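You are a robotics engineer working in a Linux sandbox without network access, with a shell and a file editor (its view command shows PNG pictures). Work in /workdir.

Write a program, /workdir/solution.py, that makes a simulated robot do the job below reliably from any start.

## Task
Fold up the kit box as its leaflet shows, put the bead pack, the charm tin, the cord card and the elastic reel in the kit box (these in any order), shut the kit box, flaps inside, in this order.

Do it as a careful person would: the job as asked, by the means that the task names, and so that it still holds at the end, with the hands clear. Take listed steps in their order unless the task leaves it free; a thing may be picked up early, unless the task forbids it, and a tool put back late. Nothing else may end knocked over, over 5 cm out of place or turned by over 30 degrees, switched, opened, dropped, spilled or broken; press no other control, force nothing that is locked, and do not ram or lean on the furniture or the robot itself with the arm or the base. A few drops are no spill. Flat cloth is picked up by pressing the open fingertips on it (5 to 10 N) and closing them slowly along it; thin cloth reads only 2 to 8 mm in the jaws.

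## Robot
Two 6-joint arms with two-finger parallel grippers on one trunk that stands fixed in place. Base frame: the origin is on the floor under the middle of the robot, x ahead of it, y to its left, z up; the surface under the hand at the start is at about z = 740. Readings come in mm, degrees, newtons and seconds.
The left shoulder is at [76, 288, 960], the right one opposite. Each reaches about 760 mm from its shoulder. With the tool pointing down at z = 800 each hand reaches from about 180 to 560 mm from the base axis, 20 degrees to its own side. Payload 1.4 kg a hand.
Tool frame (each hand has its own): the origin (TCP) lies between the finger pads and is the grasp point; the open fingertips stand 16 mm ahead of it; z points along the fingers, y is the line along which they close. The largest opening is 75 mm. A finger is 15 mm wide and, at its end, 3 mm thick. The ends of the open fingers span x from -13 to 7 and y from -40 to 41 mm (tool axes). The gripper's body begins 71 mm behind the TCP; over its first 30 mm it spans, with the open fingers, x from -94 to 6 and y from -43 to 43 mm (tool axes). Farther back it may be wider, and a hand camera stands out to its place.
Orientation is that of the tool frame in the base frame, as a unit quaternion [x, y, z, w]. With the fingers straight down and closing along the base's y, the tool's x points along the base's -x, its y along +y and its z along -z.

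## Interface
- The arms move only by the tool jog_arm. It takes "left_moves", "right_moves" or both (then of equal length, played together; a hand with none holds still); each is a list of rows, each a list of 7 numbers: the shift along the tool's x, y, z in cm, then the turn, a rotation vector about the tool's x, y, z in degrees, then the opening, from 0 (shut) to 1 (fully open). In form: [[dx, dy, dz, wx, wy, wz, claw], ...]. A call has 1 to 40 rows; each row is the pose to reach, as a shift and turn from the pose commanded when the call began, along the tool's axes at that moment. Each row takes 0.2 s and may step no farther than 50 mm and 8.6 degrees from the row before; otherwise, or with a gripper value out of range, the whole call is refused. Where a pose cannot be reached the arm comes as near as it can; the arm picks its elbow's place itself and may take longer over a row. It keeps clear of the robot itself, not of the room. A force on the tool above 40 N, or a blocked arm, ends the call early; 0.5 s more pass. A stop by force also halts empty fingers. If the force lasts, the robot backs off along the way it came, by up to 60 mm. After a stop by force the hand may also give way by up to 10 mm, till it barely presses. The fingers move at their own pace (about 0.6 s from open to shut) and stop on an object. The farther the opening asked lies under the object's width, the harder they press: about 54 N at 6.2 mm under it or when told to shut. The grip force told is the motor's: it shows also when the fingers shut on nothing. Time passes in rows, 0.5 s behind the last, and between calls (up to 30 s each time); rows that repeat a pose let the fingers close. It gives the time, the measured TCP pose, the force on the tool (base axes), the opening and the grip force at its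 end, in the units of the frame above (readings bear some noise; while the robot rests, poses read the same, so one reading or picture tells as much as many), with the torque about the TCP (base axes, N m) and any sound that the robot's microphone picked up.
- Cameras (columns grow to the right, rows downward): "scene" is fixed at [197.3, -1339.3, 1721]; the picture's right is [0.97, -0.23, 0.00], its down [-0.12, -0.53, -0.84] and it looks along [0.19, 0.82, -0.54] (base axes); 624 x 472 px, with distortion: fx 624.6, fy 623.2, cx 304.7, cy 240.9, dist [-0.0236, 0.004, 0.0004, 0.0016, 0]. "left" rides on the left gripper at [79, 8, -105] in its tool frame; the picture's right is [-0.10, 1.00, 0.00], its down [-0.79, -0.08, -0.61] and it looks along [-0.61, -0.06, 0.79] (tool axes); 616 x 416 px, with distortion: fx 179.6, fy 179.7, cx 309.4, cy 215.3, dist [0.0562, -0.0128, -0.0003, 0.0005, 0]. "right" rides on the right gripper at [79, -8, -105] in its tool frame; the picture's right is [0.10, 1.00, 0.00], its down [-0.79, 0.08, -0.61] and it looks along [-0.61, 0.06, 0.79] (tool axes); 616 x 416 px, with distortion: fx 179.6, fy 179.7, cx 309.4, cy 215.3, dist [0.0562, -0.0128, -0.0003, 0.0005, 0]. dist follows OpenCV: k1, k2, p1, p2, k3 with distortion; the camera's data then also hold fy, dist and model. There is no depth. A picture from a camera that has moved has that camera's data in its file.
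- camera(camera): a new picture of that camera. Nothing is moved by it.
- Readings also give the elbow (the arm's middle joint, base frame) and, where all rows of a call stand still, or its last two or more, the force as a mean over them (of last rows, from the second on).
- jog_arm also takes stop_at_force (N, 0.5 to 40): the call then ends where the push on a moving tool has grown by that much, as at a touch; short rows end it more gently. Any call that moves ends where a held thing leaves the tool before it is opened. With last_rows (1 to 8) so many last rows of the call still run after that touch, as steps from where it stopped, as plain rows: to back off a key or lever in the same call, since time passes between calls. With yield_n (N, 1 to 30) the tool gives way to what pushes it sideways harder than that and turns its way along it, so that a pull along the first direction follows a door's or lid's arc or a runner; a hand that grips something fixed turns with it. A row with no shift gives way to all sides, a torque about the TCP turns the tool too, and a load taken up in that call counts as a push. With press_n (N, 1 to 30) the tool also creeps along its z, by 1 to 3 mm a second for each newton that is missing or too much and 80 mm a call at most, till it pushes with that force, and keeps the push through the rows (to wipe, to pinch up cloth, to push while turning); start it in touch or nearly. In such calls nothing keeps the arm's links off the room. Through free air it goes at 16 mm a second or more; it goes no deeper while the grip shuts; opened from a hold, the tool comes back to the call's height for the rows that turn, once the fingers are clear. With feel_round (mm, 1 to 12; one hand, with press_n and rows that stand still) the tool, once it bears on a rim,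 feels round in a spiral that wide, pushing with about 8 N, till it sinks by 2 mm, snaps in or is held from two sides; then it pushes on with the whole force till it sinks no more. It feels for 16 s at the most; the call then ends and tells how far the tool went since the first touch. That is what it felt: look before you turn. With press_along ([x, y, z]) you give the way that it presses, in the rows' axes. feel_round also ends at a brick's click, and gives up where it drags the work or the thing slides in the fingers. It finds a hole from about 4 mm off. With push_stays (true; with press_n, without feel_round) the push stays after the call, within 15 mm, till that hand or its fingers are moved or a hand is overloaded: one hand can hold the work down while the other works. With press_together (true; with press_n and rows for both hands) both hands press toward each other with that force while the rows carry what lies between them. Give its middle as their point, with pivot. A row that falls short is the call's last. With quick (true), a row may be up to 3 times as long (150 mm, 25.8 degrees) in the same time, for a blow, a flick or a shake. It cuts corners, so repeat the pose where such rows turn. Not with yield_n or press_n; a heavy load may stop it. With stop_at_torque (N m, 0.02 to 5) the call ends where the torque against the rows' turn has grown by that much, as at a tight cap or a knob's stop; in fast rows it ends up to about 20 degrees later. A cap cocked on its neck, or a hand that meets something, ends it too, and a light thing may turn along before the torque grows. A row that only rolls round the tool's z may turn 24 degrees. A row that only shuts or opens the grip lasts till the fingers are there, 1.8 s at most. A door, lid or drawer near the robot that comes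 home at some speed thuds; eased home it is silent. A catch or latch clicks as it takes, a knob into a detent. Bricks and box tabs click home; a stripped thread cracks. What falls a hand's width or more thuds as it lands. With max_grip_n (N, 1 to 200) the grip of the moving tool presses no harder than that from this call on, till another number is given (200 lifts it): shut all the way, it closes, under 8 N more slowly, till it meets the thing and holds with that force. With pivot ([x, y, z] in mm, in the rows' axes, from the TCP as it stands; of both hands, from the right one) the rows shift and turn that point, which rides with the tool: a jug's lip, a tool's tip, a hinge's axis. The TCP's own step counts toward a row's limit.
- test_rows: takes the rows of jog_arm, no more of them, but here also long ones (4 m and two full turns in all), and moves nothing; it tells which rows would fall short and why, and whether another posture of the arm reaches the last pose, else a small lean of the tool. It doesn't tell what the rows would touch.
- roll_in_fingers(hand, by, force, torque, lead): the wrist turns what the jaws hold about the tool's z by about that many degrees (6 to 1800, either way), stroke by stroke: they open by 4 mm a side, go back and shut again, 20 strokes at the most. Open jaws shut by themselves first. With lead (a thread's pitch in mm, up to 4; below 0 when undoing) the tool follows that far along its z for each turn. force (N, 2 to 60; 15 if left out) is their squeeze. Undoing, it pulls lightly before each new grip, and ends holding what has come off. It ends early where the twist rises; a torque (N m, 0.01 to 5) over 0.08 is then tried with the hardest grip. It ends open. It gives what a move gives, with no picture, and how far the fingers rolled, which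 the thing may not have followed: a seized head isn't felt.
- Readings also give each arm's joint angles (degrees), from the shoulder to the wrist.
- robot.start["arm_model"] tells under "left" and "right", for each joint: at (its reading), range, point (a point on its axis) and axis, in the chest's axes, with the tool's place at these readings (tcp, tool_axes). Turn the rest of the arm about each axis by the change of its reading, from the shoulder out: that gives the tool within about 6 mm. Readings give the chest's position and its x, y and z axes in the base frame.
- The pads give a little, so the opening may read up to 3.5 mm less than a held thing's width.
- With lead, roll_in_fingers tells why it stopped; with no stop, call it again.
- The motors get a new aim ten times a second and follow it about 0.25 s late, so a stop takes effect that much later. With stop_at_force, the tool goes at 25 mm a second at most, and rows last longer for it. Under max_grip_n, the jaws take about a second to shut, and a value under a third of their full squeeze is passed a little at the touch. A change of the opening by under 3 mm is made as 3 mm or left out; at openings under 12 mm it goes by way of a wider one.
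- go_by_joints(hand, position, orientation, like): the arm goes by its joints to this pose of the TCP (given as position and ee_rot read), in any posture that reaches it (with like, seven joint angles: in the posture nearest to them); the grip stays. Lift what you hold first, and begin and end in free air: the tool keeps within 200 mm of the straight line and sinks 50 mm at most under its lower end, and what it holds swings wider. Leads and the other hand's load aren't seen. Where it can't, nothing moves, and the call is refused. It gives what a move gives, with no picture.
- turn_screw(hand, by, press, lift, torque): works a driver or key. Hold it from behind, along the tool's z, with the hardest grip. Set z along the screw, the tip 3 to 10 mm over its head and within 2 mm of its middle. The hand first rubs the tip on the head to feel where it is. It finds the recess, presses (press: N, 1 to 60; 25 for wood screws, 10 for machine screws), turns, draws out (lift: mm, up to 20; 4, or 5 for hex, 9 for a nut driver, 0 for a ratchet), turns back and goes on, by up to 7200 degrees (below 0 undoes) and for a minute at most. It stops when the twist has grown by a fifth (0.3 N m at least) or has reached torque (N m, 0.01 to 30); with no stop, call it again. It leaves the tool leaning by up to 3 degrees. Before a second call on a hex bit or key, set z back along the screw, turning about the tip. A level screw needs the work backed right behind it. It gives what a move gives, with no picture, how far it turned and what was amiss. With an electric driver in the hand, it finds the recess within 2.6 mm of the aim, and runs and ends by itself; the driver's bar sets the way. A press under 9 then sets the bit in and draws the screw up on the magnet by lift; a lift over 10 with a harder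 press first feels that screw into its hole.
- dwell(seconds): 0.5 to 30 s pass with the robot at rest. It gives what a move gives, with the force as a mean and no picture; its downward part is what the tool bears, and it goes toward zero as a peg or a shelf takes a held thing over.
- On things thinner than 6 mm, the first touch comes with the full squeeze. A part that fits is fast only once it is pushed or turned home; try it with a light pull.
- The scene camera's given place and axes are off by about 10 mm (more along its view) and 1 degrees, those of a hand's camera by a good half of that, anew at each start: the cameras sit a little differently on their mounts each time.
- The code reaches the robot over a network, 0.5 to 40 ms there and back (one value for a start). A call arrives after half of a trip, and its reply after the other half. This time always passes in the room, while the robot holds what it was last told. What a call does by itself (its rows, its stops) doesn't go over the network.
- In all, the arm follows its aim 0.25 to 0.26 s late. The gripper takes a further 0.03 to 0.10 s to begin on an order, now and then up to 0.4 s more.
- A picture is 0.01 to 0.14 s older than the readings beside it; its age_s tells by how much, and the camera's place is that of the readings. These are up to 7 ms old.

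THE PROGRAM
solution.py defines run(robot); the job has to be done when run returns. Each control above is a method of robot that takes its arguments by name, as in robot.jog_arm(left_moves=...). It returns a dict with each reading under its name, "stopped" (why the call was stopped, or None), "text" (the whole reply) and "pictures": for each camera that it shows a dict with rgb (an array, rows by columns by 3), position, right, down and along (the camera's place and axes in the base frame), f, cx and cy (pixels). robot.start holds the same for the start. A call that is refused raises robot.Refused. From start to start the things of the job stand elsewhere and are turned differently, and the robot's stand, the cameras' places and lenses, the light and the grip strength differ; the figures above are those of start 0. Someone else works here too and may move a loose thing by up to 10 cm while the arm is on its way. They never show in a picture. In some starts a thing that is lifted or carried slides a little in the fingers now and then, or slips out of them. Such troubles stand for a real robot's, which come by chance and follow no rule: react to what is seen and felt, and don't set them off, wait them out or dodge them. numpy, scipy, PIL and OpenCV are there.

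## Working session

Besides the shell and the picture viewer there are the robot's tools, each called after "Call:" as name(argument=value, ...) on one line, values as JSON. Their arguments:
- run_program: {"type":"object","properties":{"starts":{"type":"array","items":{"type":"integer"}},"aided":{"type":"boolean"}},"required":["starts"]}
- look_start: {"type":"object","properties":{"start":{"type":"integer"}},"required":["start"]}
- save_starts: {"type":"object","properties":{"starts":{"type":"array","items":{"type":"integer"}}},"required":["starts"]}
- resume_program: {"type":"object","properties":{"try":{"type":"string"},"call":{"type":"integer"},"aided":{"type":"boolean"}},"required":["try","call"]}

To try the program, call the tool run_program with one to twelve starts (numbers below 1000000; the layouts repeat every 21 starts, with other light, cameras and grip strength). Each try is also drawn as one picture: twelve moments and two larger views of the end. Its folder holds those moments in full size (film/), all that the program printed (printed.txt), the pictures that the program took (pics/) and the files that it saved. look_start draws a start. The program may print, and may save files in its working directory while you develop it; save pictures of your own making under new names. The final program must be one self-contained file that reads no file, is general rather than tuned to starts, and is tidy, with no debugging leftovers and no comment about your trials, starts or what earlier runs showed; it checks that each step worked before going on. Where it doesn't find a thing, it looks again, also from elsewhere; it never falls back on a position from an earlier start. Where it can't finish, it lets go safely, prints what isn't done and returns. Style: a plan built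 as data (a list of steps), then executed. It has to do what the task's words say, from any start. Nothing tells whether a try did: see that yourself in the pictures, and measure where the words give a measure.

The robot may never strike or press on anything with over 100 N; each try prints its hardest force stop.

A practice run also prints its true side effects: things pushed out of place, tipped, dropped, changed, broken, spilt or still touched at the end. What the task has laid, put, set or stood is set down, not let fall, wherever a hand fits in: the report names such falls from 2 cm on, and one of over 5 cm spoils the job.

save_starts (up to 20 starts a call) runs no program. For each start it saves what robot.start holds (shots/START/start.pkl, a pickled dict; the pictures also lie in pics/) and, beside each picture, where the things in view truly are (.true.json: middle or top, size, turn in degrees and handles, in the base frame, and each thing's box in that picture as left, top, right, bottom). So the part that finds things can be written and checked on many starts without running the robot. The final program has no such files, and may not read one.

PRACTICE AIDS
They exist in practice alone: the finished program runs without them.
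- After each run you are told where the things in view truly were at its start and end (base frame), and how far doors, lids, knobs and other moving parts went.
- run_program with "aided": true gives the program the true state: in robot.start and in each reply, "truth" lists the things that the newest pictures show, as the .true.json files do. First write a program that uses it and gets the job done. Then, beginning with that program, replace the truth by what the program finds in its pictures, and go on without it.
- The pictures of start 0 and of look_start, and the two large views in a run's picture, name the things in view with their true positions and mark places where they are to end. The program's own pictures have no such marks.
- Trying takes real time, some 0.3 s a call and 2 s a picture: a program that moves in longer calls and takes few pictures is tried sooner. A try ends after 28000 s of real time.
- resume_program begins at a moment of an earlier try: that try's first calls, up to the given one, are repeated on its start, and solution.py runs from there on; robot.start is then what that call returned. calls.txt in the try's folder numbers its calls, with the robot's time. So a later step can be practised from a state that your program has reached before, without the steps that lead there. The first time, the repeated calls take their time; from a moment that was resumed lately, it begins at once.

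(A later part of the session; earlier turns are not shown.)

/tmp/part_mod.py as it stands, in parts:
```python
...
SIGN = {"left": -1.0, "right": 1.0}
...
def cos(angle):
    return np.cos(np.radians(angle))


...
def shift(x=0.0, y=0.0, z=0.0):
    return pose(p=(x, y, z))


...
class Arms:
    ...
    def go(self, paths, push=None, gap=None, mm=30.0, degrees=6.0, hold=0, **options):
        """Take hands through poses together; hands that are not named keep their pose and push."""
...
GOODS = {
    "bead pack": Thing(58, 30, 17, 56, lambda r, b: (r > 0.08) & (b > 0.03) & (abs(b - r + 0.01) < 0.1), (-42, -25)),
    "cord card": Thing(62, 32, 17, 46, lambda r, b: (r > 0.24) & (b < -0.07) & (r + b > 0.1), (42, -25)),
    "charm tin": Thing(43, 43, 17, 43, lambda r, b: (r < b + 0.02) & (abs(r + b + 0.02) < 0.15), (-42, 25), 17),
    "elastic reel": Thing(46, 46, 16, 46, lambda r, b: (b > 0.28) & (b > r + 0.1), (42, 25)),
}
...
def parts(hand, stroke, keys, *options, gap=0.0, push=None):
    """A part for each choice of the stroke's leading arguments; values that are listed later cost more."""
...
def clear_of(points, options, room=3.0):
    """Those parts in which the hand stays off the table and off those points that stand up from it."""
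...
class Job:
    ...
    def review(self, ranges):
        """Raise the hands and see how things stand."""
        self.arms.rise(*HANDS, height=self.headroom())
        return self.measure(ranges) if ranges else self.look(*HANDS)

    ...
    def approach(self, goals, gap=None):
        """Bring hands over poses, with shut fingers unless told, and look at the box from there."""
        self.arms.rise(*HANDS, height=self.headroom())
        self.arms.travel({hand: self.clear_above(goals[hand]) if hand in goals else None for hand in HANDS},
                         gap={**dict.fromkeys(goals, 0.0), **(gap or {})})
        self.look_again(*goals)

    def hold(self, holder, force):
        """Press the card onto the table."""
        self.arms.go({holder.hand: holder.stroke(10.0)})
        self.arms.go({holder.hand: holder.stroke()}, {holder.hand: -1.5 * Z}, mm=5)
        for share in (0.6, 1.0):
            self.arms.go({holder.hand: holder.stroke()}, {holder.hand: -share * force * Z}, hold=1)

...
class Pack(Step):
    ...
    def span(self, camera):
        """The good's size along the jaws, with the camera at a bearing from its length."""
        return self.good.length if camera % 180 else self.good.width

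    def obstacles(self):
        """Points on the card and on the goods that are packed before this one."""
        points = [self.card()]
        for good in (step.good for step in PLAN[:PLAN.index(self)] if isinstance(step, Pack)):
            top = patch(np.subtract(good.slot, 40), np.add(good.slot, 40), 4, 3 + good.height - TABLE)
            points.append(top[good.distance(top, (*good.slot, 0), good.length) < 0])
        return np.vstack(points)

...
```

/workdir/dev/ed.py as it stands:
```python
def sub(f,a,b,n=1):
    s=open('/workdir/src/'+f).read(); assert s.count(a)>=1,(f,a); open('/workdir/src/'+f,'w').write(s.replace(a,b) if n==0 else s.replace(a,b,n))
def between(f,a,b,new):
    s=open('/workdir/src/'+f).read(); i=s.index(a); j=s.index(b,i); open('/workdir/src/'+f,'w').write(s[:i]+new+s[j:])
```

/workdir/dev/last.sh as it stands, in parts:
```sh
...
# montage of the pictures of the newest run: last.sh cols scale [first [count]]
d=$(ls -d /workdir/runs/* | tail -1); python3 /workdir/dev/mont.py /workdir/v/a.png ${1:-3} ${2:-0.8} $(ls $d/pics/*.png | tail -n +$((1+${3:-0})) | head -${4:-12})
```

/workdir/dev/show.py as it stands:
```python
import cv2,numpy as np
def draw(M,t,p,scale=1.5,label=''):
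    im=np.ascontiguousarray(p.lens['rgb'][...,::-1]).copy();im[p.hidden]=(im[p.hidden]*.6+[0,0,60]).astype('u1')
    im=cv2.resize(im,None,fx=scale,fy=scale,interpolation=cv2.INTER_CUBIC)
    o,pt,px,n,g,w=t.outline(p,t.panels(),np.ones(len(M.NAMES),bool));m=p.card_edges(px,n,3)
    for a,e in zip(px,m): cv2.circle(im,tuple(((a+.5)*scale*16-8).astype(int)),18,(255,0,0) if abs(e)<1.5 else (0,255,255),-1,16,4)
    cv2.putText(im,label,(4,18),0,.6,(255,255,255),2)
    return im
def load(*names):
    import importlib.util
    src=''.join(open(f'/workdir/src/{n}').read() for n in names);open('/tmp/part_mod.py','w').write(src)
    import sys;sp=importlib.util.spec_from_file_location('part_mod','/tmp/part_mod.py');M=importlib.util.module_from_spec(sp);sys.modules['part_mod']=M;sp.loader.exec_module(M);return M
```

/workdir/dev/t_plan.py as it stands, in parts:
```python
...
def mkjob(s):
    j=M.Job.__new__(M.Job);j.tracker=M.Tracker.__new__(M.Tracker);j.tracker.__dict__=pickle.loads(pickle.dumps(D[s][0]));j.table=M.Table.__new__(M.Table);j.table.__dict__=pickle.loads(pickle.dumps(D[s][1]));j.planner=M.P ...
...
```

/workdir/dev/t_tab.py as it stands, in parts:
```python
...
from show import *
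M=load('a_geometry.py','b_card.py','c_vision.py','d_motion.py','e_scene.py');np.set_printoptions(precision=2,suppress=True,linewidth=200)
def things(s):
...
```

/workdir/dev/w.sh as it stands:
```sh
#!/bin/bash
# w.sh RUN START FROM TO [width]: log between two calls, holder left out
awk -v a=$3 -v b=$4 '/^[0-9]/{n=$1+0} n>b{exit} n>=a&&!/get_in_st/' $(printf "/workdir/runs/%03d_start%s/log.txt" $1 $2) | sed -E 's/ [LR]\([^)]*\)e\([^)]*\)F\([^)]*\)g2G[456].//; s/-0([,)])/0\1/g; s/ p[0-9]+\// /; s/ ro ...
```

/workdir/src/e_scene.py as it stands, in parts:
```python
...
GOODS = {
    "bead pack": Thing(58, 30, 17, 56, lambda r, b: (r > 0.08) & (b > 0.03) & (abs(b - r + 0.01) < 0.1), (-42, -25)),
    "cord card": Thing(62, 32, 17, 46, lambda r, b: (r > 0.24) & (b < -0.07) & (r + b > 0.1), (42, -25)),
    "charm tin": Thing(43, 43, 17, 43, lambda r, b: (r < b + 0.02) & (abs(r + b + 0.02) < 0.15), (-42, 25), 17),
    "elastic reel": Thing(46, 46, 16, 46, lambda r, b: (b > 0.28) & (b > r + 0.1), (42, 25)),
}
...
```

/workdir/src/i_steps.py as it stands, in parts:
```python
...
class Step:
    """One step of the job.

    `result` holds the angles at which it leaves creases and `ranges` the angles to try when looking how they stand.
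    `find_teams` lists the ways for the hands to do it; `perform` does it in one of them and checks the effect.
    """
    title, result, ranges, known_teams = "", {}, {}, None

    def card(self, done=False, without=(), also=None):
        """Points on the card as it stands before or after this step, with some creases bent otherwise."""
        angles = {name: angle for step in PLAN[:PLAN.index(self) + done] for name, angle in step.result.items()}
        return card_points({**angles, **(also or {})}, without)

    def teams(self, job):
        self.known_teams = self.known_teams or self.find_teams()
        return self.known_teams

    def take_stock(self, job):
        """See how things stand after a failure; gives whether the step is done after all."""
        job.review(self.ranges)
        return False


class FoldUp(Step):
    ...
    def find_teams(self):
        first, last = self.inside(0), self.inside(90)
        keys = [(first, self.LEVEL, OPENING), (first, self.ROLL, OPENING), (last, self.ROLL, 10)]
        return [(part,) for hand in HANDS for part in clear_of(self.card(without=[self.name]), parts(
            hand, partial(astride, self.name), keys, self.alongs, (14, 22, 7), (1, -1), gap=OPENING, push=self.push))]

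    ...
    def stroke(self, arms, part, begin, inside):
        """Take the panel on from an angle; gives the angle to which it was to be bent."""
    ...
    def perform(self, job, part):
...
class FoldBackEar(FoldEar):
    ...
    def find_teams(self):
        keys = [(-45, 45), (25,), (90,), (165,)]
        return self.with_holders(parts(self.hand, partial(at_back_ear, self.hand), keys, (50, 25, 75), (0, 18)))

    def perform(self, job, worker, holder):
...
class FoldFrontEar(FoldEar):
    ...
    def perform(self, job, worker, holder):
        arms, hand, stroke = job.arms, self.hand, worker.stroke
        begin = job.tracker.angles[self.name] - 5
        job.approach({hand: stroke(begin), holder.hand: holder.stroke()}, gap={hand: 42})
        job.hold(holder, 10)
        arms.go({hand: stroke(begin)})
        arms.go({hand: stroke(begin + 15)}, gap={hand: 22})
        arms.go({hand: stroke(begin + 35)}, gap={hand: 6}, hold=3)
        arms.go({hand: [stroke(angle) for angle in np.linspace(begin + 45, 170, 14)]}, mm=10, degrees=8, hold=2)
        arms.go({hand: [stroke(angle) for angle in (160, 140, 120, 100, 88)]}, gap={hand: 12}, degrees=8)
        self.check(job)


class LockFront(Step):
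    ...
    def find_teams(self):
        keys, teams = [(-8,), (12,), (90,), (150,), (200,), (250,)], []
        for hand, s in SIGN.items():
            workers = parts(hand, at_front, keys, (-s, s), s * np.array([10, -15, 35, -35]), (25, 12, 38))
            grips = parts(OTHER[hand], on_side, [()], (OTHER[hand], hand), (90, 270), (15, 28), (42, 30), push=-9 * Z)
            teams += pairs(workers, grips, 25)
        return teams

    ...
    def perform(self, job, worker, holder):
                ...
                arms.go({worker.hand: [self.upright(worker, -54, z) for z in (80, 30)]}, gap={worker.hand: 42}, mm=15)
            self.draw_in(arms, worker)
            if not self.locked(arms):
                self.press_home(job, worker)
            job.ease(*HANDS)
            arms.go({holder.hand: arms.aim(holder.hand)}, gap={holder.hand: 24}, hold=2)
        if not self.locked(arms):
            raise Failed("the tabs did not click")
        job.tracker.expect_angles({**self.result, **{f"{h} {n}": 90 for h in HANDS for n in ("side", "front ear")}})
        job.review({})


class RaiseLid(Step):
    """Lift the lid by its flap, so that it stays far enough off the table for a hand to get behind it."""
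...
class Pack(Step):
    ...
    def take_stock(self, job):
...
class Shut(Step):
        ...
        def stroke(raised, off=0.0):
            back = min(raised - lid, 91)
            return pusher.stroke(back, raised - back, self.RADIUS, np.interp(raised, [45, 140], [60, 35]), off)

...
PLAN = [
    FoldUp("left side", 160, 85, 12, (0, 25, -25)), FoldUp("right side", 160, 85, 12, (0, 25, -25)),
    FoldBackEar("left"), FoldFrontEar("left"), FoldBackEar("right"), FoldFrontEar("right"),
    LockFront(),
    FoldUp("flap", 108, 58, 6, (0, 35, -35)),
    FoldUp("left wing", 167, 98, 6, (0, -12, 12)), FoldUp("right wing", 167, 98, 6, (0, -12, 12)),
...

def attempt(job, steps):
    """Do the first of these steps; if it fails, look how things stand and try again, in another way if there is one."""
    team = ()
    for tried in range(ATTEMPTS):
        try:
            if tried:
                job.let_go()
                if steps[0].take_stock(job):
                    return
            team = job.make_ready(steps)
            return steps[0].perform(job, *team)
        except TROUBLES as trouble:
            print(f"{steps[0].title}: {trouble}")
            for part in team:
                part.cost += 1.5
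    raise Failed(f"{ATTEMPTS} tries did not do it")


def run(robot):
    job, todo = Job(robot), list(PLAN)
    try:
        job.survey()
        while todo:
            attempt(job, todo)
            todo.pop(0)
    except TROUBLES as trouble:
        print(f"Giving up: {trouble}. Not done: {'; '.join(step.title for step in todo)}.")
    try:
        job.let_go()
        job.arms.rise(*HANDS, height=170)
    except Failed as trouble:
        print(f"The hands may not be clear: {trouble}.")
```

```bash
cd /workdir && bash dev/w.sh 84 190 198 270 190; grep -h -A12 "== 6 raise" runs/08[124]_start*/log.txt | grep "team@" | awk '{$1="";print}' | sed 's/margin.*//' | sort | uniq -c | sort -rn
```

```text
199 approach/rise L(-97,7,107)e(1,1,1)g24
200 approach/travel L(-35,0,107)e(0,0,1) R(104,-99,104)e(1,-2,-2)g42
   look@202 ok n2 fit96,131 place(346,73,-71) off(2,1,0;-0.6)
203 hold L(-37,-2,12)e(-2,-2,1)
204 hold L(-40,-6,4)e(-5,-6,3)F(0,0,-2)
205 hold L(-40,-6,4)e(-5,-6,2)F(0,0,-6)
206 hold L(-38,-7,4)e(-3,-7,2)F(0,0,-10)
207 p1831 L(-38,-7,4)e(-3,-7,2)F(0,0,-10) R(100,-98,29)e(-3,-1,2)g42
208 p1832 L(-38,-7,4)e(-3,-7,2)F(0,0,-10) R(92,-98,26)e(-2,-2,-1)g22
209 p1833 L(-38,-7,4)e(-3,-7,2)F(0,0,-10) R(79,-94,28)e(-3,-2,1)g6
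210 p1834 L(-38,-7,4)e(-3,-7,2)F(0,0,-10) R(97,-30,21)e(3,-4,-6)g6
211 p1835 L(-38,-7,4)e(-3,-7,2)F(0,0,-10) R(64,-64,25)e(0,-2,-2)g12
212 review/rise L(-39,-5,110)e(-1,2,2) R(63,-67,107)e(-1,-3,0)g12 box(-2,-3,0;0;t0)
   look@214 ok n2 fit98,147 place(346,74,-72) off(-1,-3,0;0.2)
   scanned RS=66(70) rfe=-8(-10)
   FAILED it stands at -8 degrees
215 let_go L(-38,-5,111)e(0,0,1) R(63,-68,108)e(0,-3,1)g52
   look@219 ok n2 fit94,141 place(346,75,-72) off(1,0,0;0.0)
   scanned RS=66(70) rfe=-8(-10)
   team@219 [('r', ['right', 40, 10]), ('l', [[-35, 0], 140, 32, 10, 1])] margin 9
220 approach/travel L(-36,-1,106)e(-1,-1,-1) R(108,-96,109)e(0,0,2)g42
   look@222 ok n2 fit241,250 place(346,74,-71) off(-1,0,0;-0.2)
223 hold L(-38,-4,9)e(-3,-4,-3)
224 hold L(-39,-4,4)e(-4,-4,3)F(0,0,-2)
225 hold L(-39,-3,4)e(-4,-3,2)F(0,0,-6)
226 hold L(-39,-3,4)e(-4,-3,2)F(0,0,-10)
227 p1831 L(-39,-4,4)e(-4,-4,2)F(0,0,-10) R(110,-96,27)e(2,0,0)g43 RS=69
228 p1832 L(-39,-4,4)e(-4,-4,2)F(0,0,-10) R(107,-104,24)e(8,-8,-3)g22 rfe=-1 RS=75
229 p1833 L(-37,-3,4)e(-2,-3,3)F(0,0,-10) R(84,-98,27)e(-3,-4,0)g5G3 rfe=29 RS=87
230 p1834 L(-37,-3,4)e(-2,-3,2)F(0,0,-10) R(93,-18,24)e(-1,8,-3)g5G1 rfe=165
231 p1835 L(-37,-3,4)e(-2,-3,2)F(0,0,-10) R(65,-63,25)e(1,-1,-2)g12 rfe=86 RS=81
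232 review/rise L(-38,-5,110)e(-1,-1,2) R(66,-65,107)e(1,-2,-2)g12
   look@234 ok n2 fit117,152 place(345,72,-71) off(-1,2,0;-0.3)
235 view/travel L(-138,82,158)e(0,-2,-2)g75 R(232,-65,159)e(-1,0,-1)g75
   look@237 ok n2 fit88,129 place(346,74,-71) off(2,-1,0;-0.1)
238 look/travel L(-35,-2,110)e(2,1,2) R(68,-62,107)e(3,0,-2)g12
   scanned RS=78(81) rfe=88(86)
== 6 raise and lock the front wall @238 372s real 882s
   slide 346,74,-71 -> 496,59,4 of 496,59,4 [('left', 90, 10, -15)]
239 approach/travel L(-98,10,105)e(-1,0,1)g48 R(359,-115,199)e(-1,-3,0)g12
   look@240 ok n1 fit112,126 place(344,74,-71) off(0,2,0;0.3)
241 carry/pinch L(-101,7,17)e(-2,-3,-2)g48
242 pinch/grip L(-97,9,16)e(0,-1,-3)g2G52 LS=90
243 make_read/carry L(26,49,21)e(-2,1,0)g2G52 LS=88 box(55,140,2;76;t1)
244 make_read/carry L(-96,12,19)e(1,2,0)g2G52 box(-2,7,1;1;t1)
245 make_read/carry L(-96,12,19)e(1,2,0)g24 LS=84 box(-2,7,0;1;t0)
246 make_read/rise L(-94,10,106)e(1,-3,3)g24 box(-2,7,0;1;t0)
   look@247 ok n1 fit115,133 place(494,61,4) off(-1,5,0;0.6)
   team@247 [('r', [-1, -15, 25]), ('l', ['right', 90, 28, 42])] margin 8
248 approach/travel L(98,28,108)e(2,0,5)g48 R(-18,-138,102)e(0,-2,-1)
   look@250 ok n2 fit79,99 place(496,64,5) off(-2,-3,0;-0.7)
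251 pinch L(100,29,20)e(-1,1,1)g48
252 pinch/grip L(90,31,10)e(-6,3,-9)g2G52 RS=89 rbe=69 box(-6,1,0;-1;t0)
253 get_under L(95,33,36)e(-2,2,-6)g2G52 R(-18,-174,49)e(-1,-1,1) RS=86 box(-2,0,21;0;t6)
254 get_under R(-16,-169,8)e(1,-1,0) box(-2,0,21;0;t6)
255 get_under R(-19,-143,6)e(-1,-3,-2) box(-2,0,21;0;t6)
256 get_under R(-20,-135,15)e(-2,5,7)F(0,2,2) wt=6 fw=11 iw=5 RS=92 box(-3,-2,8;0;t2)
257 p1972 R(-20,-135,15)e(-2,6,7)F(0,2,2) fw=13 box(-5,-2,5;0;t3)
258 f R(-17,-136,24)e(1,2,2)F(0,1,2) wt=8 fw=16 iw=6 box(0,-2,5;-0;t3)
259 f R(-17,-126,45)e(0,2,0)F(0,1,2) fw=29 box(-1,0,4;-1;t2)
260 f R(-15,-121,53)e(3,-2,-3)F(0,1,2)g13 fw=40 rfe=88 box(0,0,6;-1;t3)
261 f R(-13,-109,65)e(3,2,3)F(0,2,2)g24 fw=58 box(0,-1,6;-1;t3)
262 f R(-13,-95,68)e(2,3,1)F(0,2,1)g37 fw=73 lfe=86 LS=82 box(0,0,4;-1;t3)
263 f R(-15,-81,70)e(0,3,0)F(0,2,1)g45 fw=87 RS=90 lfe=89
264 f R(-15,-72,70)e(-2,1,0)F(0,3,0)g45 wt=10 fw=91 iw=8 rfe=90 lfe=91
265 f R(-14,-65,68)e(-2,1,2)F(0,4,-2)g48 wt=21 iw=12 rfe=96 lfe=93
266 f R(-14,-59,63)e(-2,1,1)F(0,4,-3)g48 wt=34 rfe=101 lfe=95
267 f R(-14,-52,55)e(-1,3,-2)F(0,3,-4)g51 wt=52 rfe=103 lfe=98
268 f R(-15,-48,49)e(-1,1,0)F(0,2,-4)g46 wt=66 lfe=100 LS=84
269 f R(-16,-47,42)e(-1,0,0)F(0,1,-5)g43 wt=81 rfe=99 LS=88
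      3  [('r', [-1, 35, 25]), ('l', ['left', 90, 28, 42])] 
      3  [('r', [-1, 10, 38]), ('l', ['right', 90, 15, 42])] 
      3  [('r', [-1, -35, 38]), ('l', ['right', 90, 15, 42])] 
      3  [('l', [1, -35, 25]), ('r', ['right', 90, 28, 42])] 
      2  [('r', [-1, 10, 25]), ('l', ['right', 90, 28, 42])] 
      2  [('r', [-1, -35, 25]), ('l', ['right', 90, 28, 42])] 
      2  [('r', [-1, -35, 25]), ('l', ['right', 90, 15, 42])] 
      2  [('r', [-1, -15, 38]), ('l', ['right', 90, 15, 42])] 
      1  [('r', [-1, 10, 25]), ('l', ['left', 90, 28, 42])] 
      1  [('r', [-1, 10, 12]), ('l', ['left', 90, 28, 42])] 
      1  [('r', [-1, -15, 25]), ('l', ['right', 90, 28, 42])] 
      1  [('r', [-1, -15, 25]), ('l', ['right', 90, 15, 42])] 
      1  [('l', [1, -35, 12]), ('r', ['right', 90, 28, 42])] 
      1  [('l', [1, -10, 12]), ('r', ['right', 90, 15, 42])] 
      1  [('l', [-1, -35, 38]), ('r', ['right', 270, 15, 30])] 
```

```bash
cd /workdir && cat dev/inbox.py dev/placed.py dev/ed.py | head -90; ls runs/084_start205 runs/083_start190
```

```text
"the last look into the box: inbox.py RUN START..."
from ds import *
ims=[];r=int(sys.argv[1])
for s in map(int,sys.argv[2:]):
    d=f'runs/{r:03d}_start{s}';P=picmap(d);L=open(d+'/log.txt').read()
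    n=int(re.search(r'look@(\d+)',L[L.index('== 15'):])[1]);S=pickle.load(open(d+'/state.pkl','rb'))
    t=state(r,s,max(c for c in S if c<n)).tracker;t.expect_angles({'back wall':37,'lid':3})
    for c in (n,):
        p=picture(t,P[c],0);t.move_on(p);t.update(p)
        xs,ys=np.arange(-110,110,.5),np.arange(80,-80,-.5)
        G=M.apply(M.on_table(t.place),np.stack([*np.meshgrid(xs,ys),np.full((len(ys),len(xs)),20.)],-1)+(0,0,M.on_table(t.place)[2,3]*0))
        uv=np.nan_to_num(p.project(t.camera(p),G)).astype('f4');v=cv2.remap(p.lens['rgb'][...,::-1].copy(),uv[...,0],uv[...,1],1)
        [cv2.circle(v,(int(220+2*g.slot[0]),int(160-2*g.slot[1])),g.width,(0,255,0),1) if g.round else cv2.rectangle(v,(220+2*g.slot[0]-g.length,160-2*g.slot[1]-g.width),(220+2*g.slot[0]+g.length,160-2*g.slot[1]+g.width),(0,255,0),1) for g in M.GOODS.values()];cv2.rectangle(v,(40,40),(400,260),(0,255,255),1);cv2.putText(v,f'{s} {p.hand}',(4,20),0,.6,(0,0,255),2);ims.append(v)
while len(ims)%4: ims.append(0*ims[0])
cv2.imwrite('v/inbox.png',np.vstack([np.hstack(ims[i:i+4]) for i in range(0,len(ims),4)]))
"where the goods were set down, in the box frame: placed.py RUNS"
import re,glob,sys,numpy as np
K={'pack':'bead pack','card':'cord card','tin':'charm tin','reel':'elastic reel'};R={k:[] for k in K}
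for r in sys.argv[1:]:
    for d in sorted(glob.glob(f'runs/{int(r):03d}_start*')):
        try: L=open(d+'/log.txt').read().split('\n')
        except: continue
        pos={};box=None;team=''
        for l in L:
            if m:=re.search(r'spot (\w+ \w+) .*true ([-\d,]+)',l): pos.setdefault(m[1],np.array(m[2].split(','),float)[:2])
            if m:=re.search(r'place\(([-\d,]+)\) off\(([-\d,]+);([-\d.]+)',l): box=np.array(m[1].split(','),float);off=np.array(m[2].split(','),float)
            if m:=re.search(r"team@\d+ \[\('(.)', \[(\d+), (\d+)\]\)\]",l): team=f'{m[1]}{m[2]}'
            for k,x in re.findall(r'MOVED +(?:m )?(pack|card|tin|reel)\(([-\d,]+)\)',l):
                if K[k] not in pos: continue
                x=np.array(x.split(','),float);pos[K[k]]=pos[K[k]]+x
                if np.hypot(*x)>60 and 'set_down' in l:
                    a=np.radians(box[2]);v=pos[K[k]]-box[:2];v=np.array([v@(np.cos(a),np.sin(a)),v@(-np.sin(a),np.cos(a))])-off[:2]
                    if abs(v).max()<80: R[k].append((team,d[-3:],*v))
for k,A in R.items():
    for t in sorted({a[0] for a in A}):
        B=np.array([a[2:] for a in A if a[0]==t]);print(k,t,len(B),'mean',B.mean(0).round(),'sd',B.std(0).round(1),'min',B.min(0).round(),'max',B.max(0).round())
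def sub(f,a,b,n=1):
    s=open('/workdir/src/'+f).read(); assert s.count(a)>=1,(f,a); open('/workdir/src/'+f,'w').write(s.replace(a,b) if n==0 else s.replace(a,b,n))
def between(f,a,b,new):
    s=open('/workdir/src/'+f).read(); i=s.index(a); j=s.index(b,i); open('/workdir/src/'+f,'w').write(s[:i]+new+s[j:])
runs/083_start190:
calls.txt
film.png
printed.txt
solution.py

runs/084_start205:
calls.txt
film
film.png
leads.pkl
log.txt
pics
printed.txt
solution.py
state.pkl
```

```bash
cd /workdir && python3 dev/placed.py 81 82 84; python3 dev/inbox.py 84 201 202 203 204 205 206 207 208 209 211 219 && echo ok; bash dev/w.sh 84 205 690 720 200
```

```text
pack r180 20 mean [-50. -32.] sd [4.9 3.2] min [-62. -36.] max [-44. -25.]
pack r270 14 mean [-46. -31.] sd [2.4 5.5] min [-51. -39.] max [-42. -20.]
card r270 34 mean [ 36. -31.] sd [3.2 3.5] min [ 29. -39.] max [ 43. -25.]
tin r180 13 mean [-47.  20.] sd [5.2 2.4] min [-55.  16.] max [-38.  25.]
tin r270 20 mean [-47.  23.] sd [3.3 4.2] min [-51.  14.] max [-38.  30.]
reel l180 1 mean [44. 20.] sd [0. 0.] min [44. 20.] max [44. 20.]
reel r180 2 mean [40. 18.] sd [3.2 0.8] min [37. 17.] max [43. 19.]
reel r270 30 mean [38. 21.] sd [3.5 3.7] min [32. 15.] max [49. 32.]
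ok
690 tuck/steer L(-5,4,58)e(-5,-2,-3)F(0,-1,-1) R(-1,-49,50)e(-1,0,-1)F(0,1,-1) box(-2,3,0;1;t0)
691 <genexpr>/tuck L(-6,3,53)e(-6,0,1)F(0,-2,-5) R(-1,-80,55)e(-1,0,-1) box(-2,3,0;1;t0)
692 tuck/steer L(-6,1,53)e(-6,-2,6)F(0,-2,-5) bw=90 lid=85 flap=94 box(-2,3,0;1;t0)
693 tuck/steer L(-6,1,52)e(-6,-2,5)F(0,-1,-7) box(-2,3,0;1;t0)
694 tuck/steer L(-6,1,52)e(-6,-2,5)F(1,-1,-8) box(-2,3,0;1;t0)
695 <genexpr>/tuck L(-6,1,52)e(-6,-2,5)F(1,-1,-8) R(-2,-99,57)e(-2,-1,-2) box(-2,3,0;1;t0)
696 <genexpr>/tuck L(-6,6,70)e(-6,-3,0)F(0,-1,-2) bw=86 lid=88 flap=90 box(-2,3,0;1;t0)
697 tuck/steer L(1,9,68)e(1,1,0)F(0,0,-2) R(1,-93,62)e(1,1,3)F(0,0,0) box(-2,3,0;1;t0)
698 tuck/steer L(1,8,67)e(1,1,0)F(0,-1,-2) R(0,-93,60)e(0,1,1) box(-2,3,0;1;t0)
699 tuck/steer L(-3,9,67)e(-3,0,-1)F(0,-1,-2) R(-1,-81,58)e(-1,-3,-1)F(0,0,0) box(-2,3,0;1;t0)
700 tuck/steer L(-2,8,68)e(-2,0,-1)F(0,-1,-2) R(1,-69,57)e(1,3,1)F(0,1,0) box(-2,3,0;1;t0)
701 tuck/steer L(-1,9,68)e(-1,0,-1)F(0,-1,-2) R(2,-60,56)e(2,6,2)F(0,1,0) box(-2,3,0;1;t0)
702 tuck/steer L(-1,8,68)e(-1,0,0)F(0,-1,-2) R(-1,-57,52)e(-1,3,0)F(0,1,-1) box(-2,3,0;1;t0)
703 tuck/steer L(0,8,68)e(0,0,0)F(0,-1,-1) R(1,-51,52)e(1,4,1)F(0,1,-1) box(-2,3,0;1;t0)
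704 tuck/steer L(0,8,68)e(0,0,0)F(0,-1,-1) R(-2,-49,49)e(-2,-3,-2)F(0,0,-1) box(-2,3,0;1;t0)
705 tuck/steer L(1,6,66)e(1,-1,1)F(0,-1,-1) R(-1,-48,49)e(-1,-1,-2)F(0,1,0) box(-2,3,0;1;t0)
706 tuck/steer L(-6,4,56)e(-6,-1,-4)F(0,-1,-2) R(-1,-47,50)e(-1,0,-1)F(0,1,0) box(-2,4,0;1;t0)
707 <genexpr>/tuck L(-7,4,53)e(-7,0,1)F(0,-2,-5) R(-1,-80,54)e(-1,0,-2) box(-2,4,0;1;t0)
708 tuck/steer L(-7,2,53)e(-7,-2,6)F(0,-2,-5) bw=89 lid=86 flap=93 box(-2,4,0;1;t0)
709 tuck/steer L(-6,1,52)e(-6,-2,5)F(1,-2,-7) box(-2,4,0;1;t0)
710 tuck/steer L(-6,1,52)e(-6,-2,5)F(1,-1,-8) box(-2,4,0;1;t0)
   FAILED the flap does not go in
711 let_go L(-6,2,56)e(0,1,4) R(-2,-82,53)e(-1,-1,-1) bw=87 lid=88 flap=90 box(-2,3,0;1;t0)
712 let_go/rise L(-9,2,223)e(-3,0,2) R(0,-82,223)e(1,0,3) box(-2,3,0;1;t0)
   look@716 ok n2 fit52,73 place(396,149,-3) off(-4,1,0;-0.2)
   scanned bw=86(87) lid=100(88)
717 <module>/let_go L(-13,1,222)e(0,-1,0) R(-2,-86,223)e(-1,-1,-1)
== end @719 1097s real 2514s {'fw': 89.3, 'wt': 83.8, 'iw': 95.2, 'rfe': 89.5, 'RS': 89.9, 'lfe': 89.5, 'LS': 89.6, 'bw': 86.6, 'rbe': 89.3, 'lid': 88.1, 'rw': 96.0, 'lbe': 89.3, 'lw': 91.5, 'flap': 8
```

```bash
cd /workdir && (python3 dev/t_plan.py > /tmp/teams_before.txt; for s in 0 1 2 3 4 5 6 7 8 9; do python3 dev/t_plan.py $s; done > /tmp/plan_before_a.txt 2>&1 &
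for s in 10 11 12 13 14 15 16 17 18 19; do python3 dev/t_plan.py $s; done > /tmp/plan_before_b.txt 2>&1; wait); cat /tmp/teams_before.txt; cat /tmp/plan_before_a.txt /tmp/plan_before_b.txt | sed 's/>[-0-9,]* */> /g'
```

```text
Still running in the background as job /tmp/bash_jobs.1000/17ca8f2fe52d (pid 2954).
```

```bash
cd /workdir; cat /tmp/bash_jobs.1000/17ca8f2fe52d/rc 2>&1; cat /tmp/teams_before.txt; cat /tmp/plan_before_a.txt /tmp/plan_before_b.txt | sed 's/>[-0-9,]* */> /g'; diff -r src dev/bak/src083 && echo same; ps aux | grep t_plan | head
```

```text
0
fold up the left side 36 [36] 0.0
fold up the right side 36 [36] 0.0
fold in the left back ear 252 [6, 44] 0.1
fold in the left front ear 66 [3, 22] 0.0
fold in the right back ear 252 [6, 44] 0.1
fold in the right front ear 66 [3, 22] 0.0
raise and lock the front wall 212 [48, 32] 0.2
fold up the flap 36 [36] 0.1
fold up the left wing 36 [36] 0.1
fold up the right wing 36 [36] 0.1
raise the lid 149 [9, 18] 0.1
put the bead pack in the box 16 [16] 0.1
put the cord card in the box 12 [12] 0.1
put the charm tin in the box 24 [24] 0.9
put the elastic reel in the box 20 [20] 0.8
shut the box 9 [3, 3] 0.0
66 [array([358., 300., 938.]), array([ 358., -300.,  938.])]
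0 ls8 > rs10 lbe11 lfe10 rbe11 rfe11 > lfw10 f7 lw7 > rw11 > l9 bp9 cc9 ct11 er10 shut11 55s
1 > ls11 rs10 lbe11 > lfe10 rbe11 > rfe10 > lfw10 f6 lw7 > rw10 > l10 bp11 cc10 ct11 er10 shut11 77s
2 ls7 > rs11 lbe11 > lfe9 rbe11 rfe10 > > lfw10 f10 > lw11 > rw11 > l11 bp11 cc10 ct11 er10 shut10 79s
3 ls10 > > rs8 lbe10 > lfe10 rbe11 rfe10 > lfw7 f7 lw7 > rw10 > l10 bp11 cc10 ct11 er10 shut11 73s
4 ls10 > > rs10 lbe11 > lfe10 rbe11 rfe10 > > lfw9 f9 > lw11 > rw11 > l10 bp10 cc10 ct10 er10 shut10 101s
5 ls11 > rs8 lbe8 > lfe10 rbe10 rfe10 > lfw7 f7 > lw11 > rw10 > l10 bp10 cc10 ct10 er10 shut11 68s
6 ls9 > rs8 lbe9 > lfe10 > rbe11 rfe11 > lfw10 > f7 lw7 > rw7 > l10 bp11 cc9 ct10 er10 shut11 82s
7 ls10 > rs10 > lbe9 lfe8 > rbe10 > rfe5 > **lfw2** > f7 > lw10 > rw7 > l9 bp6 cc8 ct10 er9 > shut11 103s
8 ls6 > rs8 lbe11 lfe10 rbe11 rfe10 > > lfw11 f8 > lw11 > rw10 > l11 bp10 cc10 ct10 er10 shut11 79s
9 ls7 > rs10 lbe11 lfe10 rbe11 rfe10 > > lfw11 f9 > lw7 rw9 > l10 bp11 cc10 ct11 er10 shut11 70s
10 ls10 rs9 lbe11 lfe11 rbe10 > rfe10 > > lfw11 f10 > lw10 > > rw10 > l10 bp11 cc10 ct11 er10 shut11 79s
11 ls9 > > rs9 lbe11 lfe10 rbe11 rfe10 > > lfw10 f8 > lw11 > rw11 > l10 bp10 cc10 ct10 er10 shut11 103s
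12 > ls10 > rs7 lbe8 > lfe10 rbe10 rfe10 > lfw9 f9 > lw11 > rw11 > l11 bp10 cc10 ct10 er10 shut11 75s
13 ls10 > rs10 lbe11 > lfe10 rbe11 rfe10 > > lfw11 f10 > lw9 rw11 > l10 bp11 cc10 ct11 er10 shut11 85s
14 > > ls11 rs10 lbe11 lfe10 rbe11 rfe10 > > lfw10 f10 > lw10 rw10 > l10 bp10 cc10 ct11 er10 shut10 91s
15 ls8 > rs5 lbe10 lfe6 > rbe10 rfe10 > lfw11 f7 > lw8 rw11 > l10 bp9 cc9 ct10 er10 shut11 81s
16 > > ls8 > rs8 lbe9 > lfe10 > rbe10 rfe10 > lfw10 > f11 lw11 > rw8 > l10 bp10 cc9 ct10 er10 shut11 104s
17 ls4 > rs9 lbe10 > lfe10 rbe10 rfe9 > lfw9 f7 > lw11 > rw11 > l10 bp10 cc10 ct10 er10 shut11 77s
18 ls11 > rs10 lbe11 lfe10 rbe11 rfe10 > lfw6 f8 lw8 > rw11 > l10 bp11 cc10 ct11 er10 shut11 55s
19 ls11 > rs10 lbe11 lfe10 rbe11 rfe10 > > lfw11 f11 > lw11 > rw10 > l10 bp11 cc10 ct11 er10 shut11 80s
same
agent     3173  0.0  0.0   4320  2576 ?        S    09:17   0:00 grep t_plan
```

```bash
cd /workdir && cat > /tmp/e.py <<'EOF'
import sys; sys.path.insert(0,'/workdir/dev')
from ed import *
# slots
sub('e_scene.py','0.1), (-42, -25)),','0.1), (-38, -19)),')
sub('e_scene.py','0.1), (42, -25)),','0.1), (45, -19)),')
sub('e_scene.py','0.15), (-42, 25), 17),','0.15), (-38, 29), 17),')
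sub('e_scene.py','0.1), (42, 25)),','0.1), (45, 29)),')
# front ear: allow for the side's lean
sub('i_steps.py','''        job.approach({hand: stroke(begin), holder.hand: holder.stroke()}, gap={hand: 42})
        job.hold(holder, 10)
        arms.go({hand: stroke(begin)})
''','''        first = shift(x=SIGN[hand] * np.clip(20 * cos(job.tracker.angles[self.side]), 0, 8)) @ stroke(begin)
        job.approach({hand: first, holder.hand: holder.stroke()}, gap={hand: 50})
        job.hold(holder, 10)
        arms.go({hand: first})
''')
# lock front
sub('i_steps.py','(90, 270), (15, 28), (42, 30), push=-9 * Z)','(90, 270), (15, 23), (42, 30), push=-9 * Z)')
sub('i_steps.py','''for n in ("side", "front ear")}})
        job.review({})
''','''for n in ("side", "front ear")}})
        ears = [step for step in PLAN if isinstance(step, FoldBackEar)]     # the pinch on the side may have opened one
        angles = job.review({ear.name: np.arange(52, 101, 6) for ear in ears})
        return [ear for ear in ears if angles[ear.name] < 78]
''')
sub('i_steps.py','''`perform` does it in one of them and checks the effect.
''','''`perform` does it in one of them, checks the effect,
    and may give earlier steps that have to be done again.
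''')
between('i_steps.py','def attempt(job, steps):','    team = ()','''def attempt(job, steps):
    """Do the first of these steps and give those that it has undone.

    If it fails, look how things stand and try again, in another way if there is one.
    """
''')
sub('i_steps.py','''                if steps[0].take_stock(job):
                    return
''','''                if steps[0].take_stock(job):
                    return []
''')
sub('i_steps.py','return steps[0].perform(job, *team)','return steps[0].perform(job, *team) or []')
sub('i_steps.py','''            attempt(job, todo)
            todo.pop(0)
''','''            todo[:1] = attempt(job, todo)
''')
EOF
python3 /tmp/e.py && python3 dev/t_plan.py && python3 - <<'EOF'
import sys,os;sys.path.insert(0,'dev')
from show import *
M=load(*sorted(os.listdir('src')))
import collections
st=M.PLAN[6]
print(collections.Counter((t[1].hand,)+t[1].stroke.args for t in st.find_teams()))
# are the ear teams clear of the finished front?
for st in (M.PLAN[2],M.PLAN[4]):
    T=st.find_teams(); pts=M.PLAN[6].card(done=True,without=[st.name])
    W={t[0] for t in T};H={t[1] for t in T}
    okW=M.clear_of(pts,list(W),-3);okH=M.clear_of(M.PLAN[6].card(done=True),list(H))
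    print(st.title,len(W),len(okW),len(H),len(okH),[ (h.stroke.args,h.cost) for h in H if h not in okH])
EOF
```

```text
fold up the left side 36 [36] 0.0
fold up the right side 36 [36] 0.0
fold in the left back ear 252 [6, 44] 0.1
fold in the left front ear 66 [3, 22] 0.0
fold in the right back ear 252 [6, 44] 0.1
fold in the right front ear 66 [3, 22] 0.0
raise and lock the front wall 190 [48, 32] 0.2
fold up the flap 36 [36] 0.1
fold up the left wing 36 [36] 0.1
fold up the right wing 36 [36] 0.1
raise the lid 149 [9, 18] 0.1
put the bead pack in the box 28 [28] 0.2
put the cord card in the box 28 [28] 0.2
put the charm tin in the box 16 [16] 0.5
put the elastic reel in the box 12 [12] 0.5
shut the box 9 [3, 3] 0.0
66 [array([358., 300., 938.]), array([ 358., -300.,  938.])]
Counter({('right', 'left', 90, 23, 42): 18, ('left', 'right', 90, 23, 42): 18, ('right', 'right', 90, 23, 42): 17, ('left', 'left', 90, 23, 42): 17, ('right', 'right', 90, 15, 42): 12, ('right', 'left', 90, 15, 42): 12, ('left', 'left', 90, 15, 42): 12, ('left', 'right', 90, 15, 42): 12, ('right', 'right', 90, 23, 30): 5, ('left', 'left', 90, 23, 30): 5, ('right', 'left', 90, 23, 30): 4, ('left', 'right', 90, 23, 30): 4, ('right', 'left', 90, 15, 30): 3, ('right', 'left', 270, 15, 30): 3, ('right', 'left', 270, 23, 42): 3, ('right', 'left', 270, 23, 30): 3, ('right', 'right', 90, 15, 30): 3, ('right', 'right', 270, 15, 30): 3, ('right', 'right', 270, 23, 30): 3, ('left', 'right', 90, 15, 30): 3, ('left', 'right', 270, 15, 30): 3, ('left', 'right', 270, 23, 42): 3, ('left', 'right', 270, 23, 30): 3, ('left', 'left', 90, 15, 30): 3, ('left', 'left', 270, 15, 30): 3, ('left', 'left', 270, 23, 30): 3, ('right', 'left', 270, 15, 42): 2, ('right', 'right', 270, 15, 42): 2, ('right', 'right', 270, 23, 42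): 2, ('left', 'right', 270, 15, 42): 2, ('left', 'left', 270, 15, 42): 2, ('left', 'left', 270, 23, 42): 2})
fold in the left back ear 6 6 44 40 [(((15.0, 0), -40.0, 32, 32, -1), 2.0), (((35.0, 0), -40.0, 32, 10, 1), 0.8), (((35.0, 0), -40.0, 32, 32, -1), 1.6), (((15.0, 0), -40.0, 32, 10, 1), 1.2000000000000002)]
fold in the right back ear 6 6 44 40 [(((-35.0, 0), 220.0, 32, 10, -1), 0.8), (((-35.0, 0), 220.0, 32, 32, 1), 0.8), (((-15.0, 0), 220.0, 32, 10, -1), 1.2000000000000002), (((-15.0, 0), 220.0, 32, 32, 1), 1.2000000000000002)]
```

```bash
cd /workdir && cat > /tmp/tt.py <<'EOF'
import sys;sys.path.insert(0,'dev')
from t_plan import *
j=mkjob(19)
for sl in [{'bead pack':(-42,-25),'cord card':(42,-25),'charm tin':(-42,25),'elastic reel':(42,25)},
           {'bead pack':(-38,-19),'cord card':(45,-19),'charm tin':(-38,29),'elastic reel':(45,29)},
           {'bead pack':(-38,-20),'cord card':(45,-20),'charm tin':(-38,28),'elastic reel':(45,28)},
           {'bead pack':(-38,-20),'cord card':(45,-20),'charm tin':(-38,29),'elastic reel':(44,29)},
           {'bead pack':(-38,-21),'cord card':(45,-21),'charm tin':(-38,28),'elastic reel':(44,28)}]:
    print(sl)
    for n,s in sl.items(): M.GOODS[n].slot=s
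    for st in M.PLAN[11:15]:
        pts=st.obstacles();out=[]
        for camera in (180,270,0,90):
            d=M.clear_of(pts,M.parts('right',M.grasp,[(st.good.slot,3.0)],[camera],(21,12,30,38),gap=st.span(camera)+6),0)
            out.append(f"{camera}:{[x.stroke.args[1] for x in d]}")
        print('  ',st.name,*out)
EOF
python3 /tmp/tt.py
```

```text
{'bead pack': (-42, -25), 'cord card': (42, -25), 'charm tin': (-42, 25), 'elastic reel': (42, 25)}
   bead pack 180:[12] 270:[21, 12, 30] 0:[12] 90:[21, 12, 30]
   cord card 180:[] 270:[21, 12, 30] 0:[] 90:[21, 12, 30]
   charm tin 180:[21, 12, 30] 270:[21, 12, 30, 38] 0:[21, 12, 30] 90:[21, 12]
   elastic reel 180:[21, 12, 30] 270:[21, 12, 30, 38] 0:[12] 90:[21, 12]
{'bead pack': (-38, -19), 'cord card': (45, -19), 'charm tin': (-38, 29), 'elastic reel': (45, 29)}
   bead pack 180:[21, 12, 30, 38] 270:[21, 12, 30, 38] 0:[21, 12, 30] 90:[21, 12, 30]
   cord card 180:[21, 12, 30] 270:[21, 12, 30, 38] 0:[21, 12, 30, 38] 90:[21, 12, 30]
   charm tin 180:[] 270:[21, 12, 30, 38] 0:[21, 30] 90:[21, 12]
   elastic reel 180:[] 270:[21, 12, 30, 38] 0:[] 90:[21, 12]
{'bead pack': (-38, -20), 'cord card': (45, -20), 'charm tin': (-38, 28), 'elastic reel': (45, 28)}
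   bead pack 180:[21, 12, 30, 38] 270:[21, 12, 30, 38] 0:[21, 12, 30] 90:[21, 12, 30]
   cord card 180:[21, 12, 30] 270:[21, 12, 30, 38] 0:[21, 12, 30, 38] 90:[21, 12, 30]
   charm tin 180:[12] 270:[21, 12, 30, 38] 0:[21, 12, 30] 90:[21, 12]
   elastic reel 180:[30] 270:[21, 12, 30, 38] 0:[] 90:[21, 12]
{'bead pack': (-38, -20), 'cord card': (45, -20), 'charm tin': (-38, 29), 'elastic reel': (44, 29)}
   bead pack 180:[21, 12, 30, 38] 270:[21, 12, 30, 38] 0:[21, 12, 30] 90:[21, 12, 30]
   cord card 180:[21, 12, 30] 270:[21, 12, 30, 38] 0:[21, 12, 30, 38] 90:[21, 12, 30]
   charm tin 180:[] 270:[21, 12, 30, 38] 0:[21, 30] 90:[21, 12]
   elastic reel 180:[] 270:[21, 12, 30, 38] 0:[] 90:[21, 12]
{'bead pack': (-38, -21), 'cord card': (45, -21), 'charm tin': (-38, 28), 'elastic reel': (44, 28)}
   bead pack 180:[21, 12, 30, 38] 270:[21, 12, 30, 38] 0:[21, 12, 30] 90:[21, 12, 30]
   cord card 180:[21, 12, 30] 270:[21, 12, 30, 38] 0:[21, 12, 30, 38] 90:[21, 12, 30]
   charm tin 180:[12] 270:[21, 12, 30, 38] 0:[21, 12, 30] 90:[21, 12]
   elastic reel 180:[30] 270:[21, 12, 30, 38] 0:[] 90:[21, 12]
```

```bash
cd /workdir && for s in 201 205 207; do awk '/== 11/,/== 15/' runs/084_start$s/log.txt | grep -E "team@|set_down|p2[0-9]+ |spot" | cut -c1-150 | grep -v "spot" ; echo; done | head -100
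```

```text
   team@445 [('r', [270, 21])] margin 10
456 p2155 R(18,-203,66)e(0,-3,0)g58G16
459 p2160 R(-42,-32,55)e(0,-2,-0)g58G15
460 p2161/set_down R(-44,-34,10)e(-2,-4,-3)g58G15
461 p2161/set_down R(-44,-36,4)e(-2,-6,2)F(0,0,-2)g58G16
462 p2161/set_down R(-44,-36,5)e(0,0,1)g67 MOVED  pack(13,173)
463 set_down/rise R(-47,-37,101)e(-3,-1,1)g67
   team@463 [('r', [270, 21])] margin 10
474 p2155 R(143,-246,64)e(1,-1,-1)g62G10
477 p2160 R(40,-30,54)e(-2,0,-1)g62G10
478 p2161/set_down R(39,-31,13)e(-3,-1,1)g62G10
479 p2161/set_down R(38,-34,4)e(-4,-4,1)F(0,0,-2)g62G10
480 p2161/set_down R(36,-36,4)e(-2,-2,-0)g71 MOVED  card(-13,246)
481 set_down/rise R(37,-40,97)e(1,-3,-3)g71
   team@481 [('r', [270, 30])] margin 10
493 p2155 R(82,-226,63)e(-2,1,-2)g42G14
496 p2160 R(-43,20,55)e(-1,-2,-0)g42G14
497 p2161/set_down R(-45,19,12)e(-3,-2,-1)g42G14
498 p2161/set_down R(-45,17,5)e(-3,-4,3)F(0,0,-2)g42G14
499 p2161/set_down R(-45,17,5)e(0,0,0)g51 MOVED m tin(-16,272)
500 set_down/rise R(-45,14,97)e(0,-3,-3)g51
   team@500 [('r', [270, 38])] margin 10
512 p2155 R(225,-278,63)e(0,2,-3)g45G12
515 p2160 R(38,24,57)e(-4,1,1)g45G11
516 p2161/set_down R(38,21,12)e(-4,-2,-1)g45G12
517 p2161/set_down R(37,21,5)e(-5,-2,3)F(0,0,-2)g45G12
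518 p2161/set_down R(36,21,5)e(-1,0,-0)g54 MOVED  reel(-46,350)
519 set_down/rise R(36,21,101)e(0,0,1)g54

   team@567 [('r', [270, 21])] margin 10
578 p2155 R(141,-159,64)e(0,-2,-1)g60G14
581 p2160 R(-43,-35,52)e(-1,-5,-4)g60G14
582 p2161/set_down R(-42,-32,11)e(0,-2,-1)g60G14
583 p2161/set_down R(-45,-33,3)e(-3,-3,0)F(0,0,-2)g60G13
584 p2161/set_down R(-45,-34,3)e(0,-1,0)g69 MOVED  pack(-177,134)
585 set_down/rise R(-45,-37,99)e(-1,-3,-1)g69
   team@585 [('r', [270, 30])] margin 9
597 p2155 R(14,-229,64)e(0,-1,-1)g62G11
600 p2160 R(41,-28,54)e(-1,0,-2)g62G11
601 p2161/set_down R(40,-29,12)e(-2,-1,-1)g62G11
602 p2161/set_down R(39,-31,3)e(-3,-2,1)F(0,0,-2)g62G10
603 p2161/set_down R(37,-30,5)e(-1,1,2)g71 MOVED  card(38,190)
604 set_down/rise R(35,-32,96)e(-2,-2,-4)g71
   team@604 [('r', [270, 30])] margin 10
616 p2155 R(81,-190,64)e(-3,-1,-1)g42G13
619 p2160 R(-44,22,54)e(-2,0,-1)g42G12
620 p2161/set_down R(-45,20,11)e(-3,-1,-1)g42G12
621 p2161/set_down R(-46,19,4)e(-4,-2,1)F(0,0,-2)g42G13
622 p2161/set_down R(-48,20,4)e(-2,1,0)g51 MOVED m tin(-109,215)
623 set_down/rise R(-49,18,97)e(-1,-2,-3)g51 lid=0
   team@623 [('r', [270, 38])] margin 10
635 p2155 R(-49,-255,66)e(1,2,0)g45G12
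638 p2160 R(42,21,54)e(0,-2,-1)g45G11
639 p2161/set_down R(40,21,11)e(-2,-2,-1)g45G11
640 p2161/set_down R(40,20,3)e(-2,-2,1)F(0,0,-2)g45G11
641 p2161/set_down R(41,20,4)e(1,0,1)g54 MOVED  reel(115,265)
642 set_down/rise R(42,18,96)e(1,-2,-4)g54

   team@382 [('r', [180, 12])] margin 11
393 p2155 R(148,-213,62)e(-3,-1,-4)g30G14
396 p2160 R(-47,-27,54)e(1,-2,-2)g30G14
397 p2161/set_down R(-49,-27,11)e(-1,-2,-2)g30G14
398 p2161/set_down R(-51,-29,3)e(-3,-4,0)F(0,0,-2)g30G15
399 p2161/set_down R(-52,-29,3)e(-1,0,1)g39 MOVED  pack(-123,233) box(-1,-4,0;1;t0)
400 set_down/rise R(-53,-30,96)e(-1,-1,-4)g39 box(-1,-4,0;1;t0)
   team@400 [('r', [270, 21])] margin 10
412 p2155 R(-3,-214,66)e(-1,1,1)g62G10 box(-1,-4,0;1;t0)
415 p2160 R(40,-32,48)e(-2,-2,-7)g62G10
416 p2161/set_down R(42,-29,11)e(0,1,-1)g62G10
417 p2161/set_down R(39,-34,3)e(-3,-4,1)F(0,0,-2)g62G10
418 p2161/set_down R(38,-34,4)e(-1,0,1)g70 MOVED  card(92,157)
419 set_down/rise R(40,-35,96)e(1,0,-4)g71
   team@419 [('r', [180, 21])] margin 11
431 p2155 R(74,-207,65)e(2,0,-1)g42G12
434 p2160 R(-49,28,56)e(-2,3,1)g42G12
435 p2161/set_down R(-49,25,11)e(-2,0,-2)g42G12
436 p2161/set_down R(-51,23,3)e(-4,-2,1)F(0,0,-2)g42G13
437 p2161/set_down R(-52,20,3)e(-2,-3,0)g51 MOVED  pack(1,-4) MOVED m tin(-40,256)
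438 set_down/rise R(-53,18,98)e(0,-2,-2)g51
   team@438 [('r', [270, 30])] margin 10
450 p2155 R(-75,-216,67)e(-1,-1,1)g45G13
453 p2160 R(41,23,55)e(-1,1,-0)g45G13
454 p2161/set_down R(42,22,14)e(0,1,1)g45G12
455 p2161/set_down R(41,21,4)e(-1,0,1)F(0,0,-2)g45G13
456 p2161/set_down R(42,23,8)e(1,2,4)g54 MOVED  reel(184,186)
457 set_down/rise R(41,24,100)e(-1,0,-0)g54
```

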